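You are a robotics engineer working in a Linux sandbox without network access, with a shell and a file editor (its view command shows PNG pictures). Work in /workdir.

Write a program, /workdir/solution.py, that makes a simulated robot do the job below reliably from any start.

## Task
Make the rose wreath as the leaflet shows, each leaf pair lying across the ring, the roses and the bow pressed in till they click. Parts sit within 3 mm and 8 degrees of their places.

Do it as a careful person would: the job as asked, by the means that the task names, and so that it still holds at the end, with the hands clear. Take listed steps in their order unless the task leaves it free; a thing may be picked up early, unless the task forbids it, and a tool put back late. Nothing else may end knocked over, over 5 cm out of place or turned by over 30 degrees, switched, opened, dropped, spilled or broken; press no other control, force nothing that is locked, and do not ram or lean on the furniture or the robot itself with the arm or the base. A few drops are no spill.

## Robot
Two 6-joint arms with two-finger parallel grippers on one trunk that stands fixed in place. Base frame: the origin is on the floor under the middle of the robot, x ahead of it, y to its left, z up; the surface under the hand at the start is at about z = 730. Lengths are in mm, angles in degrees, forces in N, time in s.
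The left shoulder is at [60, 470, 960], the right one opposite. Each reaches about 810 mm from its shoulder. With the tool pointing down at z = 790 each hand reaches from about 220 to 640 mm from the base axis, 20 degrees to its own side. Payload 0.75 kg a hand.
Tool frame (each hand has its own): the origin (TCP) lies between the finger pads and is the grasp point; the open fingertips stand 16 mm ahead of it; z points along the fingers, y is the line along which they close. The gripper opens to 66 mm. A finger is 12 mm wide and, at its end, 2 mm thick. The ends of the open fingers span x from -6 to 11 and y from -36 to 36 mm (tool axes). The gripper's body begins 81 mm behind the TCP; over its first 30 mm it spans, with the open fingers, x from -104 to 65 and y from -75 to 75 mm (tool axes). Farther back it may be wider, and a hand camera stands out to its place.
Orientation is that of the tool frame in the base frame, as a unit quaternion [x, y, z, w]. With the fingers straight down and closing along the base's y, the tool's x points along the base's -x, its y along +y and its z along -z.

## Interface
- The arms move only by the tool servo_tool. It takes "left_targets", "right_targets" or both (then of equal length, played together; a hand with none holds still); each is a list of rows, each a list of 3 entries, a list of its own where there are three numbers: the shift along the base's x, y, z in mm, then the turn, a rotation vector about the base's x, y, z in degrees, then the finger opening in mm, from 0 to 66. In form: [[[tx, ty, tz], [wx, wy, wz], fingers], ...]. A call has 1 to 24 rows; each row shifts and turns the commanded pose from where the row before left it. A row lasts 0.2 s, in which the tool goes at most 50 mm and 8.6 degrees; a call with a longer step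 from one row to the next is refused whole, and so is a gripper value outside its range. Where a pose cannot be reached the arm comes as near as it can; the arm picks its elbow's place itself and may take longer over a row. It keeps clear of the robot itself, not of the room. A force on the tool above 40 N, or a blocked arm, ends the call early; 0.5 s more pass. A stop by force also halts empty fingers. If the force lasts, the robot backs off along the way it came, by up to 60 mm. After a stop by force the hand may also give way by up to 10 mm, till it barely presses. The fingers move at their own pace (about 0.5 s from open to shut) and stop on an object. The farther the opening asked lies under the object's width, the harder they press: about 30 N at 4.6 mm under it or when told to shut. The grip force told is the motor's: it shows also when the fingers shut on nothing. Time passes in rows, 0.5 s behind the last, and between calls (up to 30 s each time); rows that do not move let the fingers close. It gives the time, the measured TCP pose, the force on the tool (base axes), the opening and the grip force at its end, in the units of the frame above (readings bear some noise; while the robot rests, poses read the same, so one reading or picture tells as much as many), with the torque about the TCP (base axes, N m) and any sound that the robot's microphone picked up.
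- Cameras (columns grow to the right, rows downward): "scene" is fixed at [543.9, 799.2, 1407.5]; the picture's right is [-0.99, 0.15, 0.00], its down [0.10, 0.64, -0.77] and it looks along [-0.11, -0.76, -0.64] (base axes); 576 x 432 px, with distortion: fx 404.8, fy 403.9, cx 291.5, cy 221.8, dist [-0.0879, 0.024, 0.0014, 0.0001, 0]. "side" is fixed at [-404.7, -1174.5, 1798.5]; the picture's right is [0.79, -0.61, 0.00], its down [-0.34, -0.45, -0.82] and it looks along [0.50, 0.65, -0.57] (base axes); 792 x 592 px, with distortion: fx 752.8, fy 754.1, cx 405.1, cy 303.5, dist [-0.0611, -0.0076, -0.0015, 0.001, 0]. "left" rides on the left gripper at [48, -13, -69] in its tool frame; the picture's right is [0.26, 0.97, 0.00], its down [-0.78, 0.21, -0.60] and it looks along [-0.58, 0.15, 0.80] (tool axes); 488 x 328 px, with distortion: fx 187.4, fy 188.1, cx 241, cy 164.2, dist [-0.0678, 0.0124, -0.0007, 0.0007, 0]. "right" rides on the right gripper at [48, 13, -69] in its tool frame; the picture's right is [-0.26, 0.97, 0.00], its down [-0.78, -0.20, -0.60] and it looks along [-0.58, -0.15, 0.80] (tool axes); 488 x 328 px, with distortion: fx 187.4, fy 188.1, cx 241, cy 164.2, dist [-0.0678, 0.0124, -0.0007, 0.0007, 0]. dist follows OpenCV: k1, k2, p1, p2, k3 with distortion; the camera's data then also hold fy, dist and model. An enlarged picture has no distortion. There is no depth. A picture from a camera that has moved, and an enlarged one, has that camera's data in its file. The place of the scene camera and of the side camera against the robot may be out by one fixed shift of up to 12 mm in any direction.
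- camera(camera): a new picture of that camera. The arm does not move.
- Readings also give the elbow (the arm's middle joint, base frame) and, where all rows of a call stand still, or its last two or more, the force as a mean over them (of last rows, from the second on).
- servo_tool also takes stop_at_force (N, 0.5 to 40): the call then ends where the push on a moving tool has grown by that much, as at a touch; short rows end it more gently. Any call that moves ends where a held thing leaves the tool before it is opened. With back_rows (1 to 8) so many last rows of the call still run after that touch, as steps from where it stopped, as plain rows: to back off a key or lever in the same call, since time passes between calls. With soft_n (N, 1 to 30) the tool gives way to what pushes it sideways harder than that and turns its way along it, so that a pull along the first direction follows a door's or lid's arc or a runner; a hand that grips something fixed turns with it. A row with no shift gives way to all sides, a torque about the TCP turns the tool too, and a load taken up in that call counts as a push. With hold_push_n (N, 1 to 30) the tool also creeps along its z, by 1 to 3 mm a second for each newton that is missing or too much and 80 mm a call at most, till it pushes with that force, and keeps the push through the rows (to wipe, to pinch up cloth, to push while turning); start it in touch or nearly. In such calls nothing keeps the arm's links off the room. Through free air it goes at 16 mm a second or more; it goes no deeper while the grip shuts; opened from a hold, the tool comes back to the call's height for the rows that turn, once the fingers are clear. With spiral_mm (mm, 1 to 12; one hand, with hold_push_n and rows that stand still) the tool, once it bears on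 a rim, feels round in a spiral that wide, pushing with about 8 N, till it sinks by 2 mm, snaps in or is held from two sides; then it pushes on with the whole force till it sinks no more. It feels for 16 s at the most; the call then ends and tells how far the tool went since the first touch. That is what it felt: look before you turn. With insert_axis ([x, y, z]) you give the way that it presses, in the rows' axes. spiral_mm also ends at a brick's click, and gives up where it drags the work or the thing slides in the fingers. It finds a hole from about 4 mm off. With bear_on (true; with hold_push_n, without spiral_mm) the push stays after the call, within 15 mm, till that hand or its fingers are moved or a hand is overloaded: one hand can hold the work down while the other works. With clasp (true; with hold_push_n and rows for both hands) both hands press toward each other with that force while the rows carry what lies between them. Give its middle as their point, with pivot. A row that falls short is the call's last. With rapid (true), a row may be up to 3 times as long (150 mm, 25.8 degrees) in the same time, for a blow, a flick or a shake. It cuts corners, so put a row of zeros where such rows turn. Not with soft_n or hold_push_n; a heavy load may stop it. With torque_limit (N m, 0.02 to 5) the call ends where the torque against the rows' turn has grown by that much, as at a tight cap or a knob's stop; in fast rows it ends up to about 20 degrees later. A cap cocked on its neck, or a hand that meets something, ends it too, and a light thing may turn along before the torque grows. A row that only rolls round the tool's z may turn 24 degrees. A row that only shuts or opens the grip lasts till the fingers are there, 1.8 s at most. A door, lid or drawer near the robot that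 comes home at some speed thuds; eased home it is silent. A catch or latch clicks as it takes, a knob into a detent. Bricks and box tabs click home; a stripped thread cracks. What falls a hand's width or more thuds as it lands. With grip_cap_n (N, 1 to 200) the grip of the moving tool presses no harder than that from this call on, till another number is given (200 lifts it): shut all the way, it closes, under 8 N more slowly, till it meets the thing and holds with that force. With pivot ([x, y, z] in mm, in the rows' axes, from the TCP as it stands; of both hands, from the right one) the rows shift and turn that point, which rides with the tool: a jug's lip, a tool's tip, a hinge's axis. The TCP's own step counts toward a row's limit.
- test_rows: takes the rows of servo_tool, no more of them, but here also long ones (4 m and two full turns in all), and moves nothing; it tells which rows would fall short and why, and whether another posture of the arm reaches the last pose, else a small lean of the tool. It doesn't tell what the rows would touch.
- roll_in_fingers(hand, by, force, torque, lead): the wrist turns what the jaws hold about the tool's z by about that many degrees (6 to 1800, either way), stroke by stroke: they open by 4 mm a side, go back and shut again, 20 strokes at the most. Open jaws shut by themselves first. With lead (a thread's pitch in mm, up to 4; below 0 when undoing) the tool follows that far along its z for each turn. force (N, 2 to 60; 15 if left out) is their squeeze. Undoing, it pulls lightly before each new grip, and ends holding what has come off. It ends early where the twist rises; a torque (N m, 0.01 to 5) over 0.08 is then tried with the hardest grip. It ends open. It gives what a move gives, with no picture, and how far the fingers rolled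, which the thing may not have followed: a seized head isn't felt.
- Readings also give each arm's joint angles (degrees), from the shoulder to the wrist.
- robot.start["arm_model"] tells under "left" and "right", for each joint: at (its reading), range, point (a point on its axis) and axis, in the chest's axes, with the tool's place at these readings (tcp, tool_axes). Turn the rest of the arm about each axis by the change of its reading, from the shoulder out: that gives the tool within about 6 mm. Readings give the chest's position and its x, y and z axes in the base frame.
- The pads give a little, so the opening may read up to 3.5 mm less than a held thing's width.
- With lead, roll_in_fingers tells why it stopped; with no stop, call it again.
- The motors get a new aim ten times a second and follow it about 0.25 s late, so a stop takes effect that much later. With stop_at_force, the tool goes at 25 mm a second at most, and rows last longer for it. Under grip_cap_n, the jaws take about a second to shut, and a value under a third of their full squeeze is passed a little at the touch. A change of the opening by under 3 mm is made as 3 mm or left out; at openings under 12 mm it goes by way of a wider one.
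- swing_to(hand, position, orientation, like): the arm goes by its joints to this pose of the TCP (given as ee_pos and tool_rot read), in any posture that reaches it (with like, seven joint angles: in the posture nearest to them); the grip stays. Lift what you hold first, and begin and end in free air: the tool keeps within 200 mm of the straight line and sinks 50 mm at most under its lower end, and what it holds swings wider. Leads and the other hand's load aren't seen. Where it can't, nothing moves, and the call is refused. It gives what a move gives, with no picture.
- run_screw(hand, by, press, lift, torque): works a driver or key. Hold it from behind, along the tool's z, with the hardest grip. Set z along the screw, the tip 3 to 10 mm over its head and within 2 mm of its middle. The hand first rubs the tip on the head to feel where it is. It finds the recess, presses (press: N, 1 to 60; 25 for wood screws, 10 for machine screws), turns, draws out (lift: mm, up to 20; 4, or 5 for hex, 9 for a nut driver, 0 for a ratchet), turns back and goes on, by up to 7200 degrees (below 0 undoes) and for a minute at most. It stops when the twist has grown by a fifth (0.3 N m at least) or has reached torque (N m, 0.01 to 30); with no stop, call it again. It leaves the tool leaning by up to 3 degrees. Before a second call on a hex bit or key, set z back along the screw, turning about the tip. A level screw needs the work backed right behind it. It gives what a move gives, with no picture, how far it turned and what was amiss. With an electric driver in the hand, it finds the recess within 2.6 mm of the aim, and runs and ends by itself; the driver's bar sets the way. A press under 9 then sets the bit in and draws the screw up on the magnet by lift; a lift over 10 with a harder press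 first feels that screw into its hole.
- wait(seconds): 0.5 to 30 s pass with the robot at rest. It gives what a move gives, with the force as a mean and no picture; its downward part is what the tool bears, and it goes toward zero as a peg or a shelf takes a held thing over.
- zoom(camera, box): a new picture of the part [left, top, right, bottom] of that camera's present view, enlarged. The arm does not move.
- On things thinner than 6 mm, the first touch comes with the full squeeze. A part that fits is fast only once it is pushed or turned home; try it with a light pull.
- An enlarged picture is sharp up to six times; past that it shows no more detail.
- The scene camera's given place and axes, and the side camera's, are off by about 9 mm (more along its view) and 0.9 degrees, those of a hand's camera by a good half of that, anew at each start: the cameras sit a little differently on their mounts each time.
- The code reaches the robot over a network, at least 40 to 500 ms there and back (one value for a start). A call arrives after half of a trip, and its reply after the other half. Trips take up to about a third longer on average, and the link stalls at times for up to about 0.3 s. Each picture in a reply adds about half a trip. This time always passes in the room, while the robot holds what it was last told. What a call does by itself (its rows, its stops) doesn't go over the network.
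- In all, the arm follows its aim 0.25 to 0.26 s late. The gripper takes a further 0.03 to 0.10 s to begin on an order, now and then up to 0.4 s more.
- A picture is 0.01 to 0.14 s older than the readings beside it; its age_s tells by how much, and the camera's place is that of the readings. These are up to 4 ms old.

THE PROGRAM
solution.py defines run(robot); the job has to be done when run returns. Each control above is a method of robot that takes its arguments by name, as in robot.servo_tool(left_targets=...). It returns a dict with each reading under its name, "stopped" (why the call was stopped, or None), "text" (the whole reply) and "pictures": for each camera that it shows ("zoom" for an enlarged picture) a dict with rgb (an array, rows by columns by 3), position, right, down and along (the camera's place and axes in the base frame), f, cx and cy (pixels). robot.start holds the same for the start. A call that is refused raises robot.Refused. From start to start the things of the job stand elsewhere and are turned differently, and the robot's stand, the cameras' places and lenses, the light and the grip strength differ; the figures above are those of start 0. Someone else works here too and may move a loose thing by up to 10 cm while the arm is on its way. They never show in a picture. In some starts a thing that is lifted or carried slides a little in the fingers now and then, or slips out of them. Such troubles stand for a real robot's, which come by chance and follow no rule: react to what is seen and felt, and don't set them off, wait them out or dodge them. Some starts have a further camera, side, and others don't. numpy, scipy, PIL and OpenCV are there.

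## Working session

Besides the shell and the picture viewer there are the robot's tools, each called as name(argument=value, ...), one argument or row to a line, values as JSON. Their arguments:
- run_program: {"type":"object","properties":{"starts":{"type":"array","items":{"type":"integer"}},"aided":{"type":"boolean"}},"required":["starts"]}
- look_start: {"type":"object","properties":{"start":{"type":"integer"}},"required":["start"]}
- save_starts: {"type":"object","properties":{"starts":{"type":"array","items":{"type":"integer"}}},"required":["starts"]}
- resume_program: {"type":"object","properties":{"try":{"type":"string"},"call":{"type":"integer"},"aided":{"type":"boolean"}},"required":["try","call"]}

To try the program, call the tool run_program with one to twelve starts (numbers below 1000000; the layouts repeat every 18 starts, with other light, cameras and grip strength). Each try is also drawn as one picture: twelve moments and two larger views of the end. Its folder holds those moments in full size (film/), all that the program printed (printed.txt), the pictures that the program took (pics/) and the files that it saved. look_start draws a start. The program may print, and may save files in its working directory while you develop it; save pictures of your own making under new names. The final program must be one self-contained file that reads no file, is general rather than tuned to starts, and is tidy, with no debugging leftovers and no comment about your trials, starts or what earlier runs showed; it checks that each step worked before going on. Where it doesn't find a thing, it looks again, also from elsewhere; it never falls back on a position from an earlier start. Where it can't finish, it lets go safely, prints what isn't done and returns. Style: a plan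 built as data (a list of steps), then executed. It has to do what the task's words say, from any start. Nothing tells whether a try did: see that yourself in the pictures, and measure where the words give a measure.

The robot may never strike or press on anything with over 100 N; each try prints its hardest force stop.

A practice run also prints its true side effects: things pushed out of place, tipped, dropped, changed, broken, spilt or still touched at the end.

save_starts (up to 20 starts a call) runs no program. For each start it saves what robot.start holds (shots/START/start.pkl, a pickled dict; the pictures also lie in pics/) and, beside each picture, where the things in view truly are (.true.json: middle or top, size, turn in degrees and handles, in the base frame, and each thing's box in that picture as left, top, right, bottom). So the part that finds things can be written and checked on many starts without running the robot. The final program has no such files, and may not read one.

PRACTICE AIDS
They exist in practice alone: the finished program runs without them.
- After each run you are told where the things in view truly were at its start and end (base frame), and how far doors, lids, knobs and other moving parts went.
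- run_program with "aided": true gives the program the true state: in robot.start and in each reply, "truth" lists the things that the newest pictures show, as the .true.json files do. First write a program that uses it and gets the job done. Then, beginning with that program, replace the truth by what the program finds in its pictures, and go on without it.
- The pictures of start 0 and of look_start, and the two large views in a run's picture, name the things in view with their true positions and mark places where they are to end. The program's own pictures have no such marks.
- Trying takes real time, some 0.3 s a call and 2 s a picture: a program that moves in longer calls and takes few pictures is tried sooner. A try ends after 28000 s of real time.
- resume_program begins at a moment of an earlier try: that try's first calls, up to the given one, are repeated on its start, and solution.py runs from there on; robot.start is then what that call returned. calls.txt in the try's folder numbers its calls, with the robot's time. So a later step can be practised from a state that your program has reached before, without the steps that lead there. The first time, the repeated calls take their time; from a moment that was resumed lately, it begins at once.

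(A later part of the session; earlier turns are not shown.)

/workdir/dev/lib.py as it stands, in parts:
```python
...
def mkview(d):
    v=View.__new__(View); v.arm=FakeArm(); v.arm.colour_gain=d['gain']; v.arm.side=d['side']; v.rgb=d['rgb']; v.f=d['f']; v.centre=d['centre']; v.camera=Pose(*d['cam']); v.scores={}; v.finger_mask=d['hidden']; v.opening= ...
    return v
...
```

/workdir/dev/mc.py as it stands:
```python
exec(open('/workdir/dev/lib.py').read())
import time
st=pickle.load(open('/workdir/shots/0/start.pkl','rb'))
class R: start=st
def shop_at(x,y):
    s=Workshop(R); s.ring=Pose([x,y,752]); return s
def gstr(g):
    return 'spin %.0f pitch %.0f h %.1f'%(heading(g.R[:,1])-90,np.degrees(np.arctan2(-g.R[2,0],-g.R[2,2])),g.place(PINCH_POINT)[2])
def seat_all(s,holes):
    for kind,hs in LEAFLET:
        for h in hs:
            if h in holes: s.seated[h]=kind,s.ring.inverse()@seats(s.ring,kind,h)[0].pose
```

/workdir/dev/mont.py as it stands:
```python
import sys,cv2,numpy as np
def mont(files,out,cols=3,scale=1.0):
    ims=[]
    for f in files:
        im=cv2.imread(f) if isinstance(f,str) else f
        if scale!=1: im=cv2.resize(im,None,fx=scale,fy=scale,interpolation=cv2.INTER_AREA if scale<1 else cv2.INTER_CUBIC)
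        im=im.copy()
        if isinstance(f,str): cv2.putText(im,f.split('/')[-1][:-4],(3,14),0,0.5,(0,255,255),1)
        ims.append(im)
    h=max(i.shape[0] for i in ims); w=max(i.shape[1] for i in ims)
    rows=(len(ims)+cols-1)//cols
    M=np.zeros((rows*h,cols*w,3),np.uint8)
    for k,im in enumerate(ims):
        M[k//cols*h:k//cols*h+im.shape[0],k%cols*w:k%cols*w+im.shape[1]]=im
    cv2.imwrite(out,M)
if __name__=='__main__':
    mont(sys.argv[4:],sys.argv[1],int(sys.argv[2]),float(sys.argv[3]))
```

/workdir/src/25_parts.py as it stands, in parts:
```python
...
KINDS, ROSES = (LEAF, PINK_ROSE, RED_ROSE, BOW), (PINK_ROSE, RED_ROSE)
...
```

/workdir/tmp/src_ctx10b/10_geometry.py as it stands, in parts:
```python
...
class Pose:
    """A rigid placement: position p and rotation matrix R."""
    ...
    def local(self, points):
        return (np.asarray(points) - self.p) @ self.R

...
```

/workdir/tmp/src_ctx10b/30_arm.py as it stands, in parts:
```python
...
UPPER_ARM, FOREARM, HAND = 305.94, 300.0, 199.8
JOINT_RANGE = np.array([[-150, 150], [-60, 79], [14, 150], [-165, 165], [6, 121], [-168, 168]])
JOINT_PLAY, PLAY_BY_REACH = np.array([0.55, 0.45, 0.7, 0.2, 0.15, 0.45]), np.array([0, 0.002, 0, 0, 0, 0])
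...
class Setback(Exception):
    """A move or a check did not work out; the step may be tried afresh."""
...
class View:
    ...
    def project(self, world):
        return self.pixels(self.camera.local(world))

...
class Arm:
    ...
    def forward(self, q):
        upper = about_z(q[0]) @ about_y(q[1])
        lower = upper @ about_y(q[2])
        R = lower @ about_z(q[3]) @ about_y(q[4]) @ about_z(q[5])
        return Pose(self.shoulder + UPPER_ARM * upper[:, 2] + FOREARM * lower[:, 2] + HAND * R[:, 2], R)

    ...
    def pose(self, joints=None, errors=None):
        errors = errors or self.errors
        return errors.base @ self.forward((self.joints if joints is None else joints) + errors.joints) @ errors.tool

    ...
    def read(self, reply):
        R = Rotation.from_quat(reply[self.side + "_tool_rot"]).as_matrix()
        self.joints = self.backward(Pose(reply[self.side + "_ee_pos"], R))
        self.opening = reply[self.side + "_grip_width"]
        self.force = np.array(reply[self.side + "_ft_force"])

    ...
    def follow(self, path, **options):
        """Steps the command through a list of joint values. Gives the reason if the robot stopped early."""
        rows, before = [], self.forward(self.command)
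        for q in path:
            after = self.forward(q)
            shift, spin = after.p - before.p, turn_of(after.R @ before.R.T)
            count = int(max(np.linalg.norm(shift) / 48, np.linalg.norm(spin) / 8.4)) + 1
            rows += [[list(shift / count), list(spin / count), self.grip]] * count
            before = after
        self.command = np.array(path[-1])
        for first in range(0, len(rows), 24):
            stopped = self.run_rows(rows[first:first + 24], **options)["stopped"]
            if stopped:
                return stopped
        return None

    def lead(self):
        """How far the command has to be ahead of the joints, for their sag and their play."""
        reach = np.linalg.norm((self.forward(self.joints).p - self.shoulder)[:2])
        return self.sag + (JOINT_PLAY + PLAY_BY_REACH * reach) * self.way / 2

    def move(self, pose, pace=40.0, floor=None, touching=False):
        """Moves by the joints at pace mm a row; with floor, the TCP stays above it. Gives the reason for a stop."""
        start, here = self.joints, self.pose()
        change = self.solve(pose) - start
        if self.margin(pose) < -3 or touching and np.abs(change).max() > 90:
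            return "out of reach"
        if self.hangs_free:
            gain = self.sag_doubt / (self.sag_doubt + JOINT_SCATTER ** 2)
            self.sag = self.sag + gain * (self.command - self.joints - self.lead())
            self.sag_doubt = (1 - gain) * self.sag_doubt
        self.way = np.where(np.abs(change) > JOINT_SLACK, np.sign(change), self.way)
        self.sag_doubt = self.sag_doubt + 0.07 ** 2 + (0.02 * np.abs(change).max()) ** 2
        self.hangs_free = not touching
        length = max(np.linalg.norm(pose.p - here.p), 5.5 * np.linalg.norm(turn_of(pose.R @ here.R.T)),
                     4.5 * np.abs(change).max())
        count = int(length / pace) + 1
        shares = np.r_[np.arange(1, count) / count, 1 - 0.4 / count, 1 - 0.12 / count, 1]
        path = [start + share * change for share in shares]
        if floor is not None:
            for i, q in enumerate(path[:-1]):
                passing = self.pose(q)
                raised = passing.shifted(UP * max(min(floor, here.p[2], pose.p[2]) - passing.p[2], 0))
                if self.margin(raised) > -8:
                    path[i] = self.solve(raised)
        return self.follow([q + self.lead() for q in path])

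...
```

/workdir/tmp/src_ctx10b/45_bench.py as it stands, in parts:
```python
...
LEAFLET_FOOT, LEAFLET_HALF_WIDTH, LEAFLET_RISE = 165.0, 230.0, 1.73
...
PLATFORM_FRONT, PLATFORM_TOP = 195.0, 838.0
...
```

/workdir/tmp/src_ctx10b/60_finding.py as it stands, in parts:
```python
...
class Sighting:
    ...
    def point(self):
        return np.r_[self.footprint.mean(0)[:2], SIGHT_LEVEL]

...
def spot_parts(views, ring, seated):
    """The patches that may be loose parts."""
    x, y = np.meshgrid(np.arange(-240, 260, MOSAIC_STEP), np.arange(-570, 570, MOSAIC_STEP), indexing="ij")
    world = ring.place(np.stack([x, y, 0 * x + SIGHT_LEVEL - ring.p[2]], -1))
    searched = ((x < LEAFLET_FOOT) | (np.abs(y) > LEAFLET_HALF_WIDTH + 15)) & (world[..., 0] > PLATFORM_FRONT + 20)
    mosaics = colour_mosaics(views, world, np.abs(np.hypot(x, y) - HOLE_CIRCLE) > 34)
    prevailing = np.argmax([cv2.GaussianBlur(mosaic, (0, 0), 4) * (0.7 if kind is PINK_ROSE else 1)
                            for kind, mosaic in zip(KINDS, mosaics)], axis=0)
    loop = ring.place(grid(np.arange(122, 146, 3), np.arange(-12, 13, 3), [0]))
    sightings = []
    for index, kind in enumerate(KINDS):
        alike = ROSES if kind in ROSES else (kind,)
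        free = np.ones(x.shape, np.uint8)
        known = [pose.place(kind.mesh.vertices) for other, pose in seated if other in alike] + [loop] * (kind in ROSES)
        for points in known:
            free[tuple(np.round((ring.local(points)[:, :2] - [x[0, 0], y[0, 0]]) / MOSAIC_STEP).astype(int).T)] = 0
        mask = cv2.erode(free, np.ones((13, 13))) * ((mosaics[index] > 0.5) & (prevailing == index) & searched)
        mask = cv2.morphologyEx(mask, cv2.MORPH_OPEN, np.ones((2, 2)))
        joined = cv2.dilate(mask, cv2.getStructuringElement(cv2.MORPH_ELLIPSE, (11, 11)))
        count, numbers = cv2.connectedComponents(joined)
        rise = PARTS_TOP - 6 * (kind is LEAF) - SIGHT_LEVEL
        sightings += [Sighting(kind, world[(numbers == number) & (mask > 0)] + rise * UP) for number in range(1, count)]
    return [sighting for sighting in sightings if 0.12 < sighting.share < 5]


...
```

```bash
cd /workdir; cat > dev/x12.py <<'E'
import pickle,numpy as np,glob
exec(open('/workdir/dev/mc.py').read())
np.set_printoptions(suppress=True,linewidth=200,precision=0)
s=shop_at(469,0); A={a.side:a for a in s.arms}
allm=[]
for f in sorted(glob.glob('/workdir/runs/0[34]*/moves.pkl')):
    M=pickle.load(open(f,'rb')); bad=[i for i,m in enumerate(M) if np.abs(m['goal']-m['joints']).max()>15 and not m['stopped']]
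    if bad:
        print(f[14:-10],len(M),len(bad))
        for m in M[bad[0]-1:bad[0]+2]:
            a=A[m['side']]; print('   ',m['n'],m['side'],'from',m['before'][1].round(),'goal',m['goal'].round(),'miss',(m['joints']-m['goal']).round(),'lead',(m['command']-m['goal']).round(),(m['stopped'] or '')[:40])
    else: allm+=M
L=np.array([m['command']-m['goal'] for m in allm if not m['stopped']]); B=np.array([m['goal'][4] for m in allm]); D=np.array([m['command']-m['joints'] for m in allm if not m['stopped'] and not m['touching']])
np.set_printoptions(precision=1)
print('lead pct',np.percentile(L,[0,0.1,1,99,99.9,100],axis=0)); print('cmd-joints',np.percentile(D,[0,0.1,1,99,99.9,100],axis=0)); print('bend',np.percentile(B,[0,0.1,0.5,1,2,5]),len(B))
E
python3 dev/x12.py; python3 -c "
import pickle;s=pickle.load(open('/workdir/shots/0/start.pkl','rb'));print(s['arm_model']['right'])"
```

```text
031_start6 1145 7
    1245 right from [ 41.  36.  90.  31.  42. -65.] goal [52. 47. 65. -2. 66. 29.] miss [ 0. -1.  2.  0. -3. -1.] lead [ 1. -0.  1. -1. -3.  1.] 
    1248 right from [52. 46. 67. -2. 63. 28.] goal [  46.   72.   22.   10.  102. -159.] miss [  1.   9. -17.  -2.  10.   3.] lead [ 0.  0. -1. -1.  0.  1.] 
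    1249 right from [  47.   81.    5.    8.  112. -156.] goal [  46.   73.   25.   10.   97. -160.] miss [ 0. -6. 11. -0. -5. -1.] lead [ -1. -10.  17.   1. -10.  -2.] 
032_start9 3001 43
    1080 left from [-56.  66.  36.   0.  57.  -2.] goal [-57.  67.  36.   0.  56.  -2.] miss [-0.  0. -1.  0.  0. -1.] lead [-1. -0. -1.  1.  0. -1.] 
    1082 right from [ 18. -16. 121.  -1.  75.  -1.] goal [  27.    6.  138.   76.   21. -106.] miss [ -0.  -4.   2. -16.  -5.  17.] lead [-2. -0.  3.  2. -4. -4.] 
    1083 left from [-57.  67.  35.   0.  57.  -3.] goal [-57.  69.  37.   0.  53.  -3.] miss [ 0. -0.  0.  0. -0. -0.] lead [-0. -0.  1.  1. -0. -1.] 
036_start9 1149 3
    739 right from [ 37.  63.  58.  23.  25. 139.] goal [ 36.  61.  65.  42.  16. 118.] miss [ 0. -0.  0. -6. -1.  6.] lead [-1. -2.  1.  5. -2. -6.] 
    743 right from [ 36.  61.  65.  36.  16. 124.] goal [38. 60. 70. 66.  4. 88.] miss [ -0.  -0.   1. -34.  -1.  34.] lead [ -0.  -2.   1.  11.  -1. -11.] 
    743 right from [ 38.  60.  70.  31.   3. 122.] goal [ 40.  62.  69.  13.   3. 142.] miss [ -1.  -1.   2.  19.  -0. -20.] lead [ -2.  -3.   3.  64.   0. -65.] out of reach
042_start62 891 106
    579 left from [-61.  55.  81. 114.  15.  49.] goal [-61.  49.  81.  88.  13.  76.] miss [-0.  0. -0. -4.  2.  4.] lead [ -1.  -1.   3.  15.   3. -16.] 
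    581 left from [-62.  49.  81.  83.  15.  80.] goal [-17. -12. 117.  -3.  76.   2.] miss [ -1.  -1.   0.  19.   3. -19.] lead [ -0.  -1.   3.  19.   1. -20.] 
    582 right from [ 88.  -1. 140. -59.  32. 100.] goal [49. 54. 55. -1. 71. -1.] miss [-1.  1.  1.  0. -1.  0.] lead [-1.  2. -2. -1.  0.  1.] 
042_start68 848 2
    303 left from [-52.  34.  56.   7.  81. -28.] goal [-15. -10. 115.  -1.  77.   8.] miss [ 1. -1. -0. -1.  0.  0.] lead [ 0. -1.  1.  0. -1.  0.] 
    304 right from [ 20. -11. 115.   1.  78.   4.] goal [ 54.  60.  22. -15.  89.  57.] miss [ -2.  10. -20.   1.  10.  -5.] lead [-1. -2.  3.  1. -3. -1.] 
    306 right from [ 53.  71.   0. -13. 100.  52.] goal [59. 49. 37. -7. 91. 63.] miss [ -0. -10.  20.   0. -10.   2.] lead [  0. -14.  25.  -1. -15.   4.] 
042_start69 1175 2
    1467 right from [ 56.  46.  81.  25.  35. 110.] goal [ 56.  43.  80.  23.  39. 113.] miss [ 0.  0. -1. -0.  0.  0.] lead [ 1. -1.  0. -2. -2.  2.] 
    1469 right from [ 56.  43.  79.  23.  39. 114.] goal [ 37.  73.  24.   3.  52. -15.] miss [  1.   9. -18.  -4.  11.   3.] lead [ 1.  1.  0. -2. -2.  2.] 
    1470 right from [ 38.  82.   7.  -1.  63. -12.] goal [ 37.  74.  26.   3.  49. -16.] miss [ 0. -6. 12. -1. -6.  1.] lead [ -1. -10.  19.   2. -14.  -2.] 
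lead pct [[ -3.3 -10.5  -7.3 -15.7 -11.2 -16.3]
 [ -2.6  -8.1  -5.5  -8.2  -8.5  -9.8]
 [ -1.7  -4.3  -3.6  -4.3  -5.5  -5.3]
 [  1.6   2.1   5.8   5.1   2.2   4.5]
 [  2.6   3.   12.8   9.5   3.9   8.3]
 [  3.6   4.8  17.   15.6   4.7  15.3]]
cmd-joints [[ -2.7 -10.8  -7.9 -15.2 -11.1 -16.1]
 [ -2.3  -6.8  -6.2  -8.1  -8.6  -9.9]
 [ -1.6  -3.8  -3.9  -4.3  -5.4  -5.3]
 [  1.5   2.1   5.5   5.1   2.4   4.6]
 [  2.9   3.1  12.5   9.4   4.1   8.4]
 [  3.5   4.6  16.9  15.6   4.7  15.3]]
bend [ 3.5 10.2 14.1 16.2 19.4 24.4] 39958
{'at': [60.69, 17.53, 0.0, 67.38, 0.07, 96.3, 60.22], 'range': [[-175.0, 175.0], [-104.0, 70.0], [0.0, 0.0], [2.0, 178.0], [-175.0, 175.0], [-105.0, 126.0], [-175.0, 175.0]], 'point': [[60.0, -470.0, -48.1], [60.0, -470.0, 0.0], [60.0, -470.0, 0.0], [132.0, -341.7, 268.1], [229.5, -168.0, 285.9], [278.3, -81.1, 294.8], [277.1, -83.0, 190.1]], 'axis': [[0.0, 0.0, 1.0], [-0.872, 0.4895, 0.0], [0.0, 0.0, 0.0], [-0.872, 0.4895, 0.0], [0.4876, 0.8686, 0.0888], [-0.8721, 0.4894, 0.0012], [-0.0113, -0.0177, -0.9998]], 'slides': [False, False, False, False, False, False, False], 'tcp': [276.1, -84.7, 95.1], 'tool_axes': [[-0.9999, -0.0075, 0.0106], [-0.0077, 0.9998, -0.0176], [-0.0105, -0.0177, -0.9998]]}
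```

```bash
cd /workdir; cat > dev/x13.py <<'E'
exec(open('/workdir/dev/lib.py').read())
K=pickle.load(open(sys.argv[1]+'/keep.pkl','rb')); kinds={k.name:k for k in KINDS}; at=np.array(eval(sys.argv[2]),float)
ims=[]
for k in K[-4:]:
    views=[mkview(d) for d in k['views']]; ring=Pose(*k['ring']); seated=[(kinds[n],Pose(p,R)) for n,p,R in k['seated']]
    print(k['n'],[(t.kind.name,t.point.round(),round(t.share,2)) for t in spot_parts(views,ring,seated)])
    best=sorted(views,key=lambda v:-(v.camera.p[2]-757)/np.linalg.norm(v.camera.p-at))[:2]
    for v in best:
        u,w=v.project(at+k['off']).round().astype(int); im=cv2.getRectSubPix(np.ascontiguousarray(v.rgb[...,::-1]),(90,90),(float(u),float(w)))
        ims.append(cv2.resize(im,None,fx=3.3,fy=3.3,interpolation=cv2.INTER_CUBIC))
cv2.imwrite('/workdir/tmp/m.png',np.vstack([np.hstack(ims[0::2]),np.hstack(ims[1::2])]))
E
python3 dev/x13.py runs/042_start63 "[634,-81,755]"
```

```text
1279 [('bow', array([418., 197., 757.]), 0.85)]
1303 [('pink rose', array([ 707., -356.,  757.]), 3.74), ('bow', array([419., 196., 757.]), 0.92)]
1317 [('pink rose', array([ 694., -312.,  757.]), 2.99), ('bow', array([416., 197., 757.]), 0.81)]
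1342 [('pink rose', array([ 707., -357.,  757.]), 3.99), ('bow', array([418., 196., 757.]), 0.87)]
```

View /workdir/tmp/m.png

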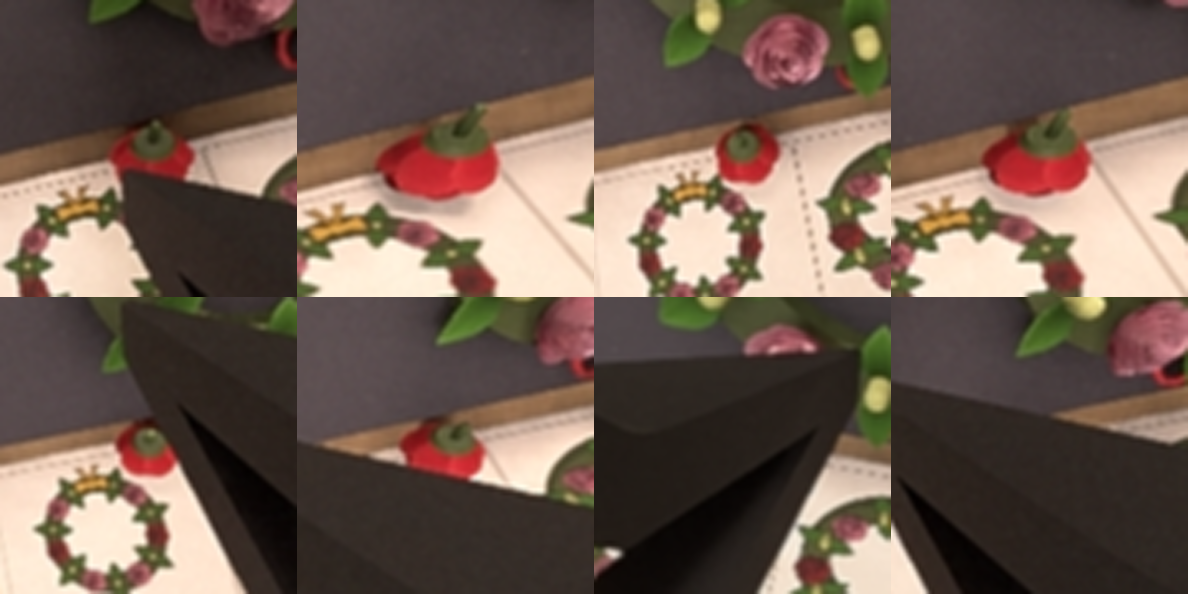

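```bash
cd /workdir; python3 - <<'E'
p='src/30_arm.py'; s=open(p).read()
s=s.replace("[-165, 165], [6, 121], [-168, 168]])","[-165, 165], [13, 121], [-168, 168]])\nLEAST_BEND = 4.0  # of the wrist's command; through the straight position the arm would change its posture")
s=s.replace("""        rows, before = [], self.forward(self.command)
        for q in path:
""","""        rows, before, path = [], self.forward(self.command), np.array(path)
        path[:, 4] = np.maximum(path[:, 4], LEAST_BEND)
        for q in path:
""")
s=s.replace("self.command = np.array(path[-1])","self.command = path[-1]")
s=s.replace("""            self.sag = self.sag + gain * (self.command - self.joints - self.lead())
""","""            self.sag = np.clip(self.sag + gain * np.clip(self.command - self.joints - self.lead(), -8, 8), -12, 12)
""")
s=s.replace("""        if stopped:
            raise Setback(f"the {self.side} arm did not get there: {stopped}")
""","""        if stopped or np.linalg.norm(self.pose().p - pose.p) > 55:
            raise Setback(f"the {self.side} arm did not get there: {stopped or 'it fell short'}")
""")
open(p,'w').write(s)
p='src/60_finding.py'; s=open(p).read()
s=s.replace("""    searched = ((x < LEAFLET_FOOT) | (np.abs(y) > LEAFLET_HALF_WIDTH + 15)) & (world[..., 0] > PLATFORM_FRONT + 20)
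""","""    onto_leaflet = (x - LEAFLET_FOOT) * (np.abs(y) <= LEAFLET_HALF_WIDTH + 15)
""")
s=s.replace("""        alike = ROSES if kind in ROSES else (kind,)
""","""        alike, leaning_on = (ROSES, 22) if kind in ROSES else ((kind,), 1)
        searched = (onto_leaflet < leaning_on) & (world[..., 0] > PLATFORM_FRONT + 20)
""")
open(p,'w').write(s)
E
cat > dev/x14.py <<'E'
exec(open('/workdir/dev/lib.py').read())
kinds={k.name:k for k in KINDS}; n=0
for f in sorted(glob.glob('/workdir/runs/039*/keep.pkl')+glob.glob('/workdir/runs/040*/keep.pkl'))+['/workdir/runs/042_start63/keep.pkl','/workdir/runs/042_start68/keep.pkl']:
    for k in pickle.load(open(f,'rb'))[-4:]:
        views=[mkview(d) for d in k['views']]; ring=Pose(*k['ring']); seated=[(kinds[n],Pose(p,R)) for n,p,R in k['seated']]; n+=1
        o=[(t.kind.name,ring.local(t.point)[:2].round().tolist(),round(t.share,2)) for t in spot_parts(views,ring,seated) if ring.local(t.point)[0]>140 and abs(ring.local(t.point)[1])<240]
        if o: print(f[14:-9],k['n'],o)
print(n)
E
python3 dev/x14.py; cat > dev/x15.py <<'E'
import pickle,numpy as np,glob
exec(open('/workdir/dev/mc.py').read())
s=shop_at(469,0); A={a.side:a for a in s.arms}; d=[]
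for f in sorted(glob.glob('/workdir/runs/03[5-9]*/moves.pkl')):
    for m in pickle.load(open(f,'rb')):
        if not m['stopped']: a=A[m['side']]; d.append(np.linalg.norm(a.forward(m['joints']).p-a.forward(m['goal']).p))
print(np.percentile(d,[50,99,99.9,99.99,100]),len(d))
E
python3 dev/x15.py
```

```text
042_start63 1279 [('red rose', [177.0, -77.0], 0.37)]
042_start63 1303 [('red rose', [175.0, -79.0], 0.54)]
042_start63 1317 [('red rose', [176.0, -72.0], 0.42)]
042_start63 1342 [('red rose', [176.0, -79.0], 0.49)]
042_start68 1359 [('pink rose', [153.0, 34.0], 0.59)]
042_start68 1391 [('pink rose', [155.0, 39.0], 0.75)]
042_start68 1405 [('pink rose', [144.0, 37.0], 0.15)]
042_start68 1437 [('pink rose', [155.0, 39.0], 0.85)]
38
[ 2.91 20.3  28.27 39.9  47.84] 19275
```

```bash
cd /workdir; sed -i 's/np.linalg.norm(self.pose().p - pose.p) > 55:/np.linalg.norm(self.pose().p - pose.p) > 80:/' src/30_arm.py; ./b.sh dev/spy.py dev/trace.py; df -h /workdir | tail -1; du -sh runs
```

```text
/dev/vda        252G   18G   64G  22% /
16G	runs
```

run_program(
  starts=[70,71,72,73,74,75,76,77,78,79,80,81],
  aided=true,
)

```text
start 70: the program ran to its end; ended at 1585 s after 976 calls; force stops 0; side effects: none; picture: runs/043_start70/film.png
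truly, at the start (base frame, mm): leaf pair middle [355.0, -274.0, 752.0], turned 93.0 degrees; leaf pair middle [461.0, -175.0, 755.0], turned -90.0 degrees; leaf pair middle [548.0, -148.0, 752.0], turned -66.0 degrees; leaf pair middle [620.0, -293.0, 752.0], turned -60.0 degrees; leaf pair middle [399.0, -290.0, 755.0], turned -90.0 degrees; leaf pair middle [461.0, -290.0, 755.0], turned -90.0 degrees; leaf pair middle [553.0, -389.0, 746.0], turned -30.0 degrees; ribbon bow middle [464.0, 232.0, 747.0], turned -81.0 degrees; pink rose middle [414.0, 405.0, 759.0], turned -90.0 degrees; red rose middle [499.0, 405.0, 759.0], turned -90.0 degrees; pink rose middle [636.0, 433.0, 756.0], turned -41.0 degrees; pink rose middle [414.0, 325.0, 759.0], turned -90.0 degrees; red rose middle [542.0, 498.0, 750.0], turned -76.0 degrees; pink rose middle [416.0, 493.0, 750.0], turned -56.0 degrees; wreath project board middle [514.0, 50.0, 741.0], turned -90.0 degrees; wreath ring middle [533.0, 50.0, 744.0], turned -90.0 degrees
truly, at the end (base frame, mm): leaf pair middle [618.0, 54.0, 755.0], turned 179.0 degrees; leaf pair middle [582.0, -25.0, 755.0], turned -49.0 degrees; leaf pair middle [499.0, -47.0, 755.0], turned -99.0 degrees; leaf pair middle [429.0, 4.0, 755.0], turned 28.0 degrees; leaf pair middle [576.0, 131.0, 755.0], turned -128.0 degrees; leaf pair middle [426.0, 90.0, 755.0], turned 156.0 degrees; leaf pair middle [491.0, 147.0, 755.0], turned -76.0 degrees; ribbon bow middle [404.0, 46.0, 757.0], turned -87.0 degrees; pink rose middle [459.0, -30.0, 759.0], turned -2.0 degrees; red rose middle [537.0, 149.0, 759.0], turned -2.0 degrees; pink rose middle [453.0, 127.0, 759.0], turned 57.0 degrees; pink rose middle [606.0, 98.0, 759.0], turned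 58.0 degrees; red rose middle [544.0, -47.0, 759.0], turned -55.0 degrees; pink rose middle [610.0, 10.0, 759.0], turned -19.0 degrees

start 71: the program ran to its end; ended at 1459 s after 809 calls; force stops 0; side effects: none; picture: runs/043_start71/film.png
truly, at the start (base frame, mm): leaf pair middle [314.0, -216.0, 752.0], turned 57.0 degrees; leaf pair middle [607.0, -298.0, 752.0], turned 62.0 degrees; leaf pair middle [473.0, -225.0, 755.0], turned -90.0 degrees; leaf pair middle [535.0, -225.0, 755.0], turned -90.0 degrees; leaf pair middle [404.0, -431.0, 746.0], turned -56.0 degrees; leaf pair middle [439.0, -306.0, 745.0], turned -14.0 degrees; leaf pair middle [495.0, -418.0, 739.0], turned 161.0 degrees; ribbon bow middle [365.0, 183.0, 753.0], turned -141.0 degrees; pink rose middle [364.0, 355.0, 759.0], turned -90.0 degrees; red rose middle [525.0, 424.0, 750.0], turned -63.0 degrees; pink rose middle [368.0, 448.0, 750.0], turned -35.0 degrees; pink rose middle [364.0, 275.0, 759.0], turned -90.0 degrees; red rose middle [444.0, 432.0, 750.0], turned -167.0 degrees; pink rose middle [575.0, 340.0, 756.0], turned -177.0 degrees; wreath ring middle [483.0, 0.0, 744.0], turned -90.0 degrees; wreath project board middle [464.0, 0.0, 741.0], turned -90.0 degrees
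truly, at the end (base frame, mm): leaf pair middle [532.0, -78.0, 755.0], turned -53.0 degrees; leaf pair middle [447.0, -97.0, 755.0], turned 76.0 degrees; leaf pair middle [570.0, 0.0, 755.0], turned 0.0 degrees; leaf pair middle [448.0, 98.0, 755.0], turned -75.0 degrees; leaf pair middle [532.0, 79.0, 755.0], turned 53.0 degrees; leaf pair middle [380.0, 44.0, 755.0], turned -26.0 degrees; leaf pair middle [380.0, -42.0, 755.0], turned 24.0 degrees; ribbon bow middle [356.0, 1.0, 757.0], turned -88.0 degrees; pink rose middle [408.0, 80.0, 759.0], turned 56.0 degrees; red rose middle [492.0, 99.0, 759.0], turned 91.0 degrees; pink rose middle [560.0, -43.0, 759.0], turned 18.0 degrees; pink rose middle [560.0, 44.0, 759.0], turned 88.0 degrees; red rose middle [492.0, -97.0, 759.0], turned 13.0 degrees; pink rose middle [407.0, -77.0, 759.0], turned 70.0 degrees

start 72: the program ran to its end; ended at 1551 s after 986 calls; force stops 0; side effects: none; picture: runs/043_start72/film.png
truly, at the start (base frame, mm): leaf pair middle [381.0, -189.0, 745.0], turned 33.0 degrees; leaf pair middle [593.0, -223.0, 752.0], turned 122.0 degrees; leaf pair middle [473.0, -225.0, 755.0], turned -90.0 degrees; leaf pair middle [535.0, -225.0, 755.0], turned -90.0 degrees; leaf pair middle [378.0, -376.0, 752.0], turned 96.0 degrees; leaf pair middle [496.0, -418.0, 746.0], turned -13.0 degrees; leaf pair middle [548.0, -360.0, 752.0], turned 12.0 degrees; ribbon bow middle [541.0, 198.0, 747.0], turned 152.0 degrees; pink rose middle [364.0, 354.0, 759.0], turned -90.0 degrees; red rose middle [578.0, 372.0, 756.0], turned -16.0 degrees; pink rose middle [499.0, 443.0, 750.0], turned -116.0 degrees; pink rose middle [364.0, 274.0, 759.0], turned -90.0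 degrees; red rose middle [401.0, 448.0, 750.0], turned 36.0 degrees; pink rose middle [578.0, 275.0, 756.0], turned 130.0 degrees; wreath ring middle [483.0, 0.0, 744.0], turned -90.0 degrees; wreath project board middle [464.0, 0.0, 741.0], turned -90.0 degrees
truly, at the end (base frame, mm): leaf pair middle [526.0, -81.0, 755.0], turned -55.0 degrees; leaf pair middle [379.0, 46.0, 755.0], turned 153.0 degrees; leaf pair middle [567.0, -4.0, 755.0], turned 179.0 degrees; leaf pair middle [449.0, 97.0, 755.0], turned -79.0 degrees; leaf pair middle [375.0, -40.0, 755.0], turned 24.0 degrees; leaf pair middle [532.0, 75.0, 755.0], turned -131.0 degrees; leaf pair middle [441.0, -97.0, 755.0], turned 71.0 degrees; ribbon bow middle [353.0, 4.0, 757.0], turned -90.0 degrees; pink rose middle [408.0, 81.0, 759.0], turned 77.0 degrees; red rose middle [493.0, 96.0, 759.0], turned -169.0 degrees; pink rose middle [555.0, -47.0, 759.0], turned 179.0 degrees; pink rose middle [559.0, 40.0, 759.0], turned 91.0 degrees; red rose middle [486.0, -98.0, 759.0], turned 77.0 degrees; pink rose middle [402.0, -75.0, 759.0], turned 51.0 degrees

start 73: the program ran to its end; ended at 1878 s after 1036 calls; force stops 0; side effects: none; picture: runs/043_start73/film.png
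truly, at the start (base frame, mm): leaf pair middle [298.0, -243.0, 745.0], turned -148.0 degrees; leaf pair middle [237.0, -305.0, 746.0], turned 98.0 degrees; leaf pair middle [519.0, -416.0, 752.0], turned -164.0 degrees; leaf pair middle [525.0, -331.0, 752.0], turned 146.0 degrees; leaf pair middle [429.0, -493.0, 746.0], turned 102.0 degrees; leaf pair middle [317.0, -493.0, 746.0], turned -168.0 degrees; leaf pair middle [365.0, -350.0, 752.0], turned -130.0 degrees; ribbon bow middle [280.0, 129.0, 747.0], turned -113.0 degrees; pink rose middle [305.0, 388.0, 750.0], turned 134.0 degrees; red rose middle [385.0, 368.0, 744.0], turned 24.0 degrees; pink rose middle [325.0, 269.0, 756.0], turned 44.0 degrees; pink rose middle [520.0, 391.0, 750.0], turned 93.0 degrees; red rose middle [399.0, 225.0, 759.0], turned -90.0 degrees; pink rose middle [526.0, 227.0, 756.0], turned 156.0 degrees; wreath ring middle [433.0, -50.0, 744.0], turned -90.0 degrees; wreath project board middle [414.0, -50.0, 741.0], turned -90.0 degrees
truly, at the end (base frame, mm): leaf pair middle [483.0, 29.0, 755.0], turned 51.0 degrees; leaf pair middle [399.0, 49.0, 755.0], turned 102.0 degrees; leaf pair middle [480.0, -128.0, 755.0], turned 128.0 degrees; leaf pair middle [329.0, -3.0, 755.0], turned 155.0 degrees; leaf pair middle [395.0, -146.0, 755.0], turned -104.0 degrees; leaf pair middle [328.0, -90.0, 755.0], turned 26.0 degrees; leaf pair middle [519.0, -51.0, 755.0], turned 0.0 degrees; ribbon bow middle [305.0, -46.0, 757.0], turned -92.0 degrees; pink rose middle [508.0, -93.0, 759.0], turned 129.0 degrees; red rose middle [440.0, -147.0, 759.0], turned -92.0 degrees; pink rose middle [510.0, -7.0, 759.0], turned -77.0 degrees; pink rose middle [358.0, 31.0, 759.0],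 turned -164.0 degrees; red rose middle [443.0, 49.0, 759.0], turned 49.0 degrees; pink rose middle [355.0, -125.0, 759.0], turned 75.0 degrees; wreath ring middle [433.0, -49.0, 744.0], turned -91.0 degrees

start 74: the program ran to its end; ended at 2072 s after 995 calls; force stops 0; side effects: none; picture: runs/043_start74/film.png
truly, at the start (base frame, mm): leaf pair middle [364.0, -293.0, 752.0], turned 84.0 degrees; leaf pair middle [461.0, -275.0, 755.0], turned -90.0 degrees; leaf pair middle [523.0, -275.0, 755.0], turned -90.0 degrees; leaf pair middle [619.0, -284.0, 752.0], turned -114.0 degrees; leaf pair middle [399.0, -390.0, 755.0], turned -90.0 degrees; leaf pair middle [436.0, -490.0, 746.0], turned -116.0 degrees; leaf pair middle [585.0, -415.0, 752.0], turned -58.0 degrees; ribbon bow middle [458.0, 132.0, 747.0], turned 44.0 degrees; pink rose middle [638.0, 391.0, 750.0], turned 140.0 degrees; red rose middle [404.0, 368.0, 750.0], turned 72.0 degrees; pink rose middle [499.0, 367.0, 750.0], turned -38.0 degrees; pink rose middle [422.0, 264.0, 756.0], turned 165.0 degrees; red rose middle [499.0, 225.0, 759.0], turned -90.0 degrees; pink rose middle [627.0, 276.0, 756.0], turned 60.0 degrees; wreath ring middle [533.0, -50.0, 744.0], turned -90.0 degrees; wreath project board middle [514.0, -50.0, 741.0], turned -90.0 degrees
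truly, at the end (base frame, mm): leaf pair middle [429.0, -9.0, 755.0], turned 157.0 degrees; leaf pair middle [584.0, -127.0, 755.0], turned 127.0 degrees; leaf pair middle [495.0, 47.0, 755.0], turned -74.0 degrees; leaf pair middle [499.0, -148.0, 755.0], turned -99.0 degrees; leaf pair middle [431.0, -95.0, 755.0], turned -155.0 degrees; leaf pair middle [620.0, -48.0, 755.0], turned -178.0 degrees; leaf pair middle [581.0, 30.0, 755.0], turned -129.0 degrees; ribbon bow middle [406.0, -52.0, 757.0], turned -87.0 degrees; pink rose middle [610.0, -91.0, 759.0], turned -131.0 degrees; red rose middle [544.0, -146.0, 759.0], turned 41.0 degrees; pink rose middle [609.0, -4.0, 759.0], turned 0.0 degrees; pink rose middle [456.0, 28.0, 759.0], turned 15.0 degrees; red rose middle [540.0, 48.0, 759.0], turned -27.0 degrees; pink rose middle [460.0, -129.0, 759.0], turned -24.0 degrees

start 75: the program ran to its end; ended at 1667 s after 930 calls; force stops 0; side effects: none; picture: runs/043_start75/film.png
truly, at the start (base frame, mm): leaf pair middle [309.0, -333.0, 743.0], turned 79.0 degrees; leaf pair middle [411.0, -225.0, 755.0], turned -90.0 degrees; leaf pair middle [381.0, -449.0, 746.0], turned 63.0 degrees; leaf pair middle [561.0, -278.0, 752.0], turned 78.0 degrees; leaf pair middle [349.0, -340.0, 755.0], turned -90.0 degrees; leaf pair middle [411.0, -340.0, 755.0], turned -90.0 degrees; leaf pair middle [465.0, -419.0, 746.0], turned 79.0 degrees; ribbon bow middle [350.0, 200.0, 756.0], turned -90.0 degrees; pink rose middle [415.0, 394.0, 756.0], turned -36.0 degrees; red rose middle [585.0, 356.0, 756.0], turned -163.0 degrees; pink rose middle [585.0, 442.0, 750.0], turned -31.0 degrees; pink rose middle [485.0, 433.0, 750.0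], turned 177.0 degrees; red rose middle [449.0, 274.0, 759.0], turned -90.0 degrees; pink rose middle [588.0, 272.0, 756.0], turned -147.0 degrees; wreath ring middle [483.0, 0.0, 744.0], turned -90.0 degrees; wreath project board middle [464.0, 0.0, 741.0], turned -90.0 degrees
truly, at the end (base frame, mm): leaf pair middle [444.0, -95.0, 755.0], turned 73.0 degrees; leaf pair middle [569.0, -1.0, 755.0], turned 178.0 degrees; leaf pair middle [534.0, 78.0, 755.0], turned -131.0 degrees; leaf pair middle [528.0, -79.0, 755.0], turned 127.0 degrees; leaf pair middle [380.0, 48.0, 755.0], turned 152.0 degrees; leaf pair middle [450.0, 99.0, 755.0], turned 101.0 degrees; leaf pair middle [377.0, -39.0, 755.0], turned 21.0 degrees; ribbon bow middle [355.0, 5.0, 757.0], turned -91.0 degrees; pink rose middle [405.0, -74.0, 759.0], turned 27.0 degrees; red rose middle [488.0, -97.0, 759.0], turned -79.0 degrees; pink rose middle [558.0, -45.0, 759.0], turned -16.0 degrees; pink rose middle [410.0, 81.0, 759.0], turned -26.0 degrees; red rose middle [494.0, 99.0, 759.0], turned 88.0 degrees; pink rose middle [560.0, 42.0, 759.0], turned -173.0 degrees

start 76: the program ran to its end; ended at 1868 s after 970 calls; force stops 0; side effects: none; picture: runs/043_start76/film.png
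truly, at the start (base frame, mm): leaf pair middle [399.0, -125.0, 755.0], turned -90.0 degrees; leaf pair middle [360.0, -225.0, 752.0], turned -94.0 degrees; leaf pair middle [472.0, -100.0, 752.0], turned -48.0 degrees; leaf pair middle [630.0, -160.0, 752.0], turned -148.0 degrees; leaf pair middle [415.0, -271.0, 752.0], turned -95.0 degrees; leaf pair middle [461.0, -240.0, 755.0], turned -90.0 degrees; leaf pair middle [571.0, -283.0, 752.0], turned -154.0 degrees; ribbon bow middle [501.0, 298.0, 747.0], turned 106.0 degrees; pink rose middle [394.0, 415.0, 756.0], turned 38.0 degrees; red rose middle [499.0, 455.0, 759.0], turned -90.0 degrees; pink rose middle [640.0, 520.0, 750.0], turned 82.0 degrees; pink rose middle [495.0, 547.0, 750.0], turned -73.0 degrees; red rose middle [499.0, 375.0, 759.0], turned -90.0 degrees; pink rose middle [416.0, 536.0, 750.0], turned -44.0 degrees; wreath ring middle [533.0, 100.0, 744.0], turned -90.0 degrees; wreath project board middle [514.0, 100.0, 741.0], turned -90.0 degrees
truly, at the end (base frame, mm): leaf pair middle [582.0, 178.0, 755.0], turned -127.0 degrees; leaf pair middle [497.0, 196.0, 755.0], turned -79.0 degrees; leaf pair middle [499.0, 1.0, 755.0], turned -103.0 degrees; leaf pair middle [431.0, 54.0, 755.0], turned -154.0 degrees; leaf pair middle [584.0, 21.0, 755.0], turned 133.0 degrees; leaf pair middle [620.0, 100.0, 755.0], turned -180.0 degrees; leaf pair middle [429.0, 141.0, 755.0], turned 155.0 degrees; ribbon bow middle [406.0, 98.0, 757.0], turned -90.0 degrees; pink rose middle [610.0, 57.0, 759.0], turned 92.0 degrees; red rose middle [541.0, 197.0, 759.0], turned 144.0 degrees; pink rose middle [610.0, 144.0, 759.0], turned 56.0 degrees; pink rose middle [459.0, 19.0, 759.0],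 turned -64.0 degrees; red rose middle [544.0, 2.0, 759.0], turned 19.0 degrees; pink rose middle [457.0, 177.0, 759.0], turned 53.0 degrees

start 77: the program ran to its end; ended at 1611 s after 924 calls; force stops 0; side effects: none; picture: runs/043_start77/film.png
truly, at the start (base frame, mm): leaf pair middle [277.0, -111.0, 752.0], turned 102.0 degrees; leaf pair middle [454.0, -151.0, 749.0], turned 66.0 degrees; leaf pair middle [538.0, -203.0, 752.0], turned 169.0 degrees; leaf pair middle [519.0, -126.0, 752.0], turned -126.0 degrees; leaf pair middle [341.0, -344.0, 746.0], turned -173.0 degrees; leaf pair middle [320.0, -265.0, 752.0], turned -143.0 degrees; leaf pair middle [481.0, -283.0, 752.0], turned -22.0 degrees; ribbon bow middle [431.0, 274.0, 747.0], turned 67.0 degrees; pink rose middle [314.0, 454.0, 759.0], turned -90.0 degrees; red rose middle [340.0, 545.0, 750.0], turned 138.0 degrees; pink rose middle [448.0, 520.0, 750.0], turned 131.0 degrees; pink rose middle [314.0, 374.0, 759.0], turned -90.0 degrees; red rose middle [399.0, 375.0, 759.0], turned -90.0 degrees; pink rose middle [484.0, 375.0, 759.0], turned -90.0 degrees; wreath ring middle [433.0, 100.0, 744.0], turned -90.0 degrees; wreath project board middle [414.0, 100.0, 741.0], turned -90.0 degrees
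truly, at the end (base frame, mm): leaf pair middle [398.0, 199.0, 755.0], turned 103.0 degrees; leaf pair middle [330.0, 145.0, 755.0], turned 155.0 degrees; leaf pair middle [482.0, 23.0, 755.0], turned 126.0 degrees; leaf pair middle [482.0, 180.0, 755.0], turned -128.0 degrees; leaf pair middle [520.0, 101.0, 755.0], turned -1.0 degrees; leaf pair middle [329.0, 59.0, 755.0], turned 24.0 degrees; leaf pair middle [397.0, 4.0, 755.0], turned -103.0 degrees; ribbon bow middle [305.0, 102.0, 757.0], turned -89.0 degrees; pink rose middle [357.0, 23.0, 759.0], turned -57.0 degrees; red rose middle [441.0, 199.0, 759.0], turned -167.0 degrees; pink rose middle [357.0, 180.0, 759.0], turned -165.0 degrees; pink rose middle [510.0, 145.0, 759.0], turned 25.0 degrees; red rose middle [441.0, 5.0, 759.0], turned 93.0 degrees; pink rose middle [510.0, 59.0, 759.0], turned 19.0 degrees; wreath project board middle [414.0, 100.0, 741.0], turned -90.0 degrees; wreath ring middle [433.0, 102.0, 744.0], turned -90.0 degrees

start 78: the program ran to its end; ended at 1950 s after 1089 calls; force stops 0; side effects: none; picture: runs/043_start78/film.png
truly, at the start (base frame, mm): leaf pair middle [371.0, -207.0, 752.0], turned -16.0 degrees; leaf pair middle [362.0, -392.0, 746.0], turned 8.0 degrees; leaf pair middle [523.0, -175.0, 755.0], turned -90.0 degrees; leaf pair middle [608.0, -221.0, 752.0], turned 51.0 degrees; leaf pair middle [556.0, -315.0, 752.0], turned 103.0 degrees; leaf pair middle [461.0, -290.0, 755.0], turned -90.0 degrees; leaf pair middle [470.0, -381.0, 746.0], turned 167.0 degrees; ribbon bow middle [482.0, 251.0, 747.0], turned -135.0 degrees; pink rose middle [394.0, 463.0, 750.0], turned -119.0 degrees; red rose middle [499.0, 405.0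, 759.0], turned -90.0 degrees; pink rose middle [638.0, 465.0, 750.0], turned -120.0 degrees; pink rose middle [409.0, 358.0, 756.0], turned -60.0 degrees; red rose middle [523.0, 495.0, 750.0], turned 85.0 degrees; pink rose middle [639.0, 394.0, 756.0], turned 88.0 degrees; wreath ring middle [533.0, 50.0, 744.0], turned -90.0 degrees; wreath project board middle [514.0, 50.0, 741.0], turned -90.0 degrees
truly, at the end (base frame, mm): leaf pair middle [428.0, 94.0, 755.0], turned 158.0 degrees; leaf pair middle [618.0, 51.0, 755.0], turned -1.0 degrees; leaf pair middle [581.0, -27.0, 755.0], turned -51.0 degrees; leaf pair middle [496.0, -47.0, 755.0], turned -102.0 degrees; leaf pair middle [581.0, 129.0, 755.0], turned -129.0 degrees; leaf pair middle [428.0, 7.0, 755.0], turned 25.0 degrees; leaf pair middle [496.0, 148.0, 755.0], turned -77.0 degrees; ribbon bow middle [404.0, 50.0, 757.0], turned -89.0 degrees; pink rose middle [456.0, 129.0, 759.0], turned 14.0 degrees; red rose middle [541.0, 149.0, 759.0], turned -7.0 degrees; pink rose middle [608.0, 8.0, 759.0], turned 148.0 degrees; pink rose middle [607.0, 95.0, 759.0], turned 165.0 degrees; red rose middle [540.0, -46.0, 759.0], turned 96.0 degrees; pink rose middle [456.0, -27.0, 759.0], turned 109.0 degrees

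start 79: the program ran to its end; ended at 1696 s after 1030 calls; force stops 0; side effects: none; picture: runs/043_start79/film.png
truly, at the start (base frame, mm): leaf pair middle [372.0, -378.0, 746.0], turned 160.0 degrees; leaf pair middle [409.0, -206.0, 745.0], turned 148.0 degrees; leaf pair middle [523.0, -175.0, 755.0], turned -90.0 degrees; leaf pair middle [647.0, -210.0, 752.0], turned 12.0 degrees; leaf pair middle [399.0, -290.0, 755.0], turned -90.0 degrees; leaf pair middle [476.0, -365.0, 746.0], turned 5.0 degrees; leaf pair middle [567.0, -308.0, 752.0], turned -120.0 degrees; ribbon bow middle [606.0, 231.0, 747.0], turned 142.0 degrees; pink rose middle [418.0, 468.0, 750.0], turned 10.0 degrees; red rose middle [499.0, 405.0, 759.0], turned -90.0 degrees; pink rose middle [632.0, 444.0, 747.0], turned 179.0 degrees; pink rose middle [636.0, 387.0, 756.0], turned -164.0 degrees; red rose middle [499.0, 325.0, 759.0], turned -90.0 degrees; pink rose middle [527.0, 500.0, 750.0], turned 57.0 degrees; wreath project board middle [514.0, 50.0, 741.0], turned -90.0 degrees; wreath ring middle [533.0, 50.0, 744.0], turned -90.0 degrees
truly, at the end (base frame, mm): leaf pair middle [500.0, 148.0, 755.0], turned 103.0 degrees; leaf pair middle [494.0, -47.0, 755.0], turned -104.0 degrees; leaf pair middle [579.0, -30.0, 755.0], turned -54.0 degrees; leaf pair middle [427.0, 9.0, 755.0], turned 24.0 degrees; leaf pair middle [431.0, 96.0, 755.0], turned 154.0 degrees; leaf pair middle [619.0, 47.0, 755.0], turned 179.0 degrees; leaf pair middle [584.0, 126.0, 755.0], turned -130.0 degrees; ribbon bow middle [405.0, 53.0, 757.0], turned -91.0 degrees; pink rose middle [609.0, 4.0, 759.0], turned 13.0 degrees; red rose middle [539.0, -48.0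, 759.0], turned -44.0 degrees; pink rose middle [454.0, -27.0, 759.0], turned -130.0 degrees; pink rose middle [610.0, 91.0, 759.0], turned 94.0 degrees; red rose middle [545.0, 147.0, 759.0], turned 34.0 degrees; pink rose middle [459.0, 130.0, 759.0], turned 150.0 degrees

start 80: the program ran to its end; ended at 1980 s after 964 calls; force stops 0; side effects: none; picture: runs/043_start80/film.png
truly, at the start (base frame, mm): leaf pair middle [286.0, -309.0, 739.0], turned -93.0 degrees; leaf pair middle [470.0, -192.0, 745.0], turned 162.0 degrees; leaf pair middle [593.0, -314.0, 752.0], turned 103.0 degrees; leaf pair middle [535.0, -225.0, 755.0], turned -90.0 degrees; leaf pair middle [352.0, -438.0, 746.0], turned 24.0 degrees; leaf pair middle [487.0, -309.0, 745.0], turned 147.0 degrees; leaf pair middle [529.0, -397.0, 743.0], turned -156.0 degrees; ribbon bow middle [418.0, 172.0, 747.0], turned 180.0 degrees; pink rose middle [364.0, 355.0, 759.0], turned -90.0 degrees; red rose middle [444.0, 415.0, 750.0], turned 172.0 degrees; pink rose middle [523.0, 439.0, 750.0], turned 13.0 degrees; pink rose middle [372.0, 433.0, 750.0], turned -99.0 degrees; red rose middle [449.0, 275.0, 759.0], turned -90.0 degrees; pink rose middle [587.0, 317.0, 756.0], turned 90.0 degrees; wreath ring middle [483.0, 0.0, 744.0], turned -90.0 degrees; wreath project board middle [464.0, 0.0, 741.0], turned -90.0 degrees
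truly, at the end (base frame, mm): leaf pair middle [535.0, 78.0, 755.0], turned 51.0 degrees; leaf pair middle [444.0, -94.0, 755.0], turned 75.0 degrees; leaf pair middle [570.0, -2.0, 755.0], turned 180.0 degrees; leaf pair middle [378.0, -39.0, 755.0], turned -157.0 degrees; leaf pair middle [381.0, 48.0, 755.0], turned -27.0 degrees; leaf pair middle [530.0, -79.0, 755.0], turned 127.0 degrees; leaf pair middle [451.0, 100.0, 755.0], turned 102.0 degrees; ribbon bow middle [356.0, 6.0, 757.0], turned -95.0 degrees; pink rose middle [406.0, -74.0, 759.0], turned -24.0 degrees; red rose middle [490.0, -96.0, 759.0], turned 13.0 degrees; pink rose middle [559.0, -44.0, 759.0], turned -24.0 degrees; pink rose middle [411.0, 82.0, 759.0], turned -20.0 degrees; red rose middle [496.0, 99.0, 759.0], turned 17.0 degrees; pink rose middle [562.0, 43.0, 759.0], turned 12.0 degrees

start 81: the program ran to its end; ended at 1648 s after 907 calls; force stops 0; side effects: none; picture: runs/043_start81/film.png
truly, at the start (base frame, mm): leaf pair middle [598.0, -254.0, 752.0], turned -174.0 degrees; leaf pair middle [411.0, -225.0, 755.0], turned -90.0 degrees; leaf pair middle [324.0, -206.0, 752.0], turned 89.0 degrees; leaf pair middle [558.0, -341.0, 752.0], turned -65.0 degrees; leaf pair middle [349.0, -340.0, 755.0], turned -90.0 degrees; leaf pair middle [425.0, -375.0, 745.0], turned 34.0 degrees; leaf pair middle [500.0, -280.0, 752.0], turned 83.0 degrees; ribbon bow middle [417.0, 181.0, 747.0], turned 104.0 degrees; pink rose middle [364.0, 354.0, 759.0], turned -90.0 degrees; red rose middle [405.0, 439.0, 750.0], turned -73.0 degrees; pink rose middle [528.0, 417.0, 750.0], turned 9.0 degrees; pink rose middle [364.0, 274.0, 759.0], turned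 -90.0 degrees; red rose middle [449.0, 274.0, 759.0], turned -90.0 degrees; pink rose middle [534.0, 274.0, 759.0], turned -90.0 degrees; wreath ring middle [483.0, 0.0, 744.0], turned -90.0 degrees; wreath project board middle [464.0, 0.0, 741.0], turned -90.0 degrees
truly, at the end (base frame, mm): leaf pair middle [379.0, 42.0, 755.0], turned 154.0 degrees; leaf pair middle [569.0, -2.0, 755.0], turned 1.0 degrees; leaf pair middle [448.0, 97.0, 755.0], turned -80.0 degrees; leaf pair middle [446.0, -98.0, 755.0], turned 77.0 degrees; leaf pair middle [379.0, -44.0, 755.0], turned 25.0 degrees; leaf pair middle [532.0, 77.0, 755.0], turned -129.0 degrees; leaf pair middle [531.0, -80.0, 755.0], turned -53.0 degrees; ribbon bow middle [355.0, -1.0, 757.0], turned -89.0 degrees; pink rose middle [408.0, 78.0, 759.0], turned 31.0 degrees; red rose middle [492.0, -99.0, 759.0], turned -16.0 degrees; pink rose middle [560.0, -44.0, 759.0], turned 17.0 degrees; pink rose middle [407.0, -79.0, 759.0], turned 9.0 degrees; red rose middle [492.0, 97.0, 759.0], turned 91.0 degrees; pink rose middle [560.0, 42.0, 759.0], turned -57.0 degrees
```

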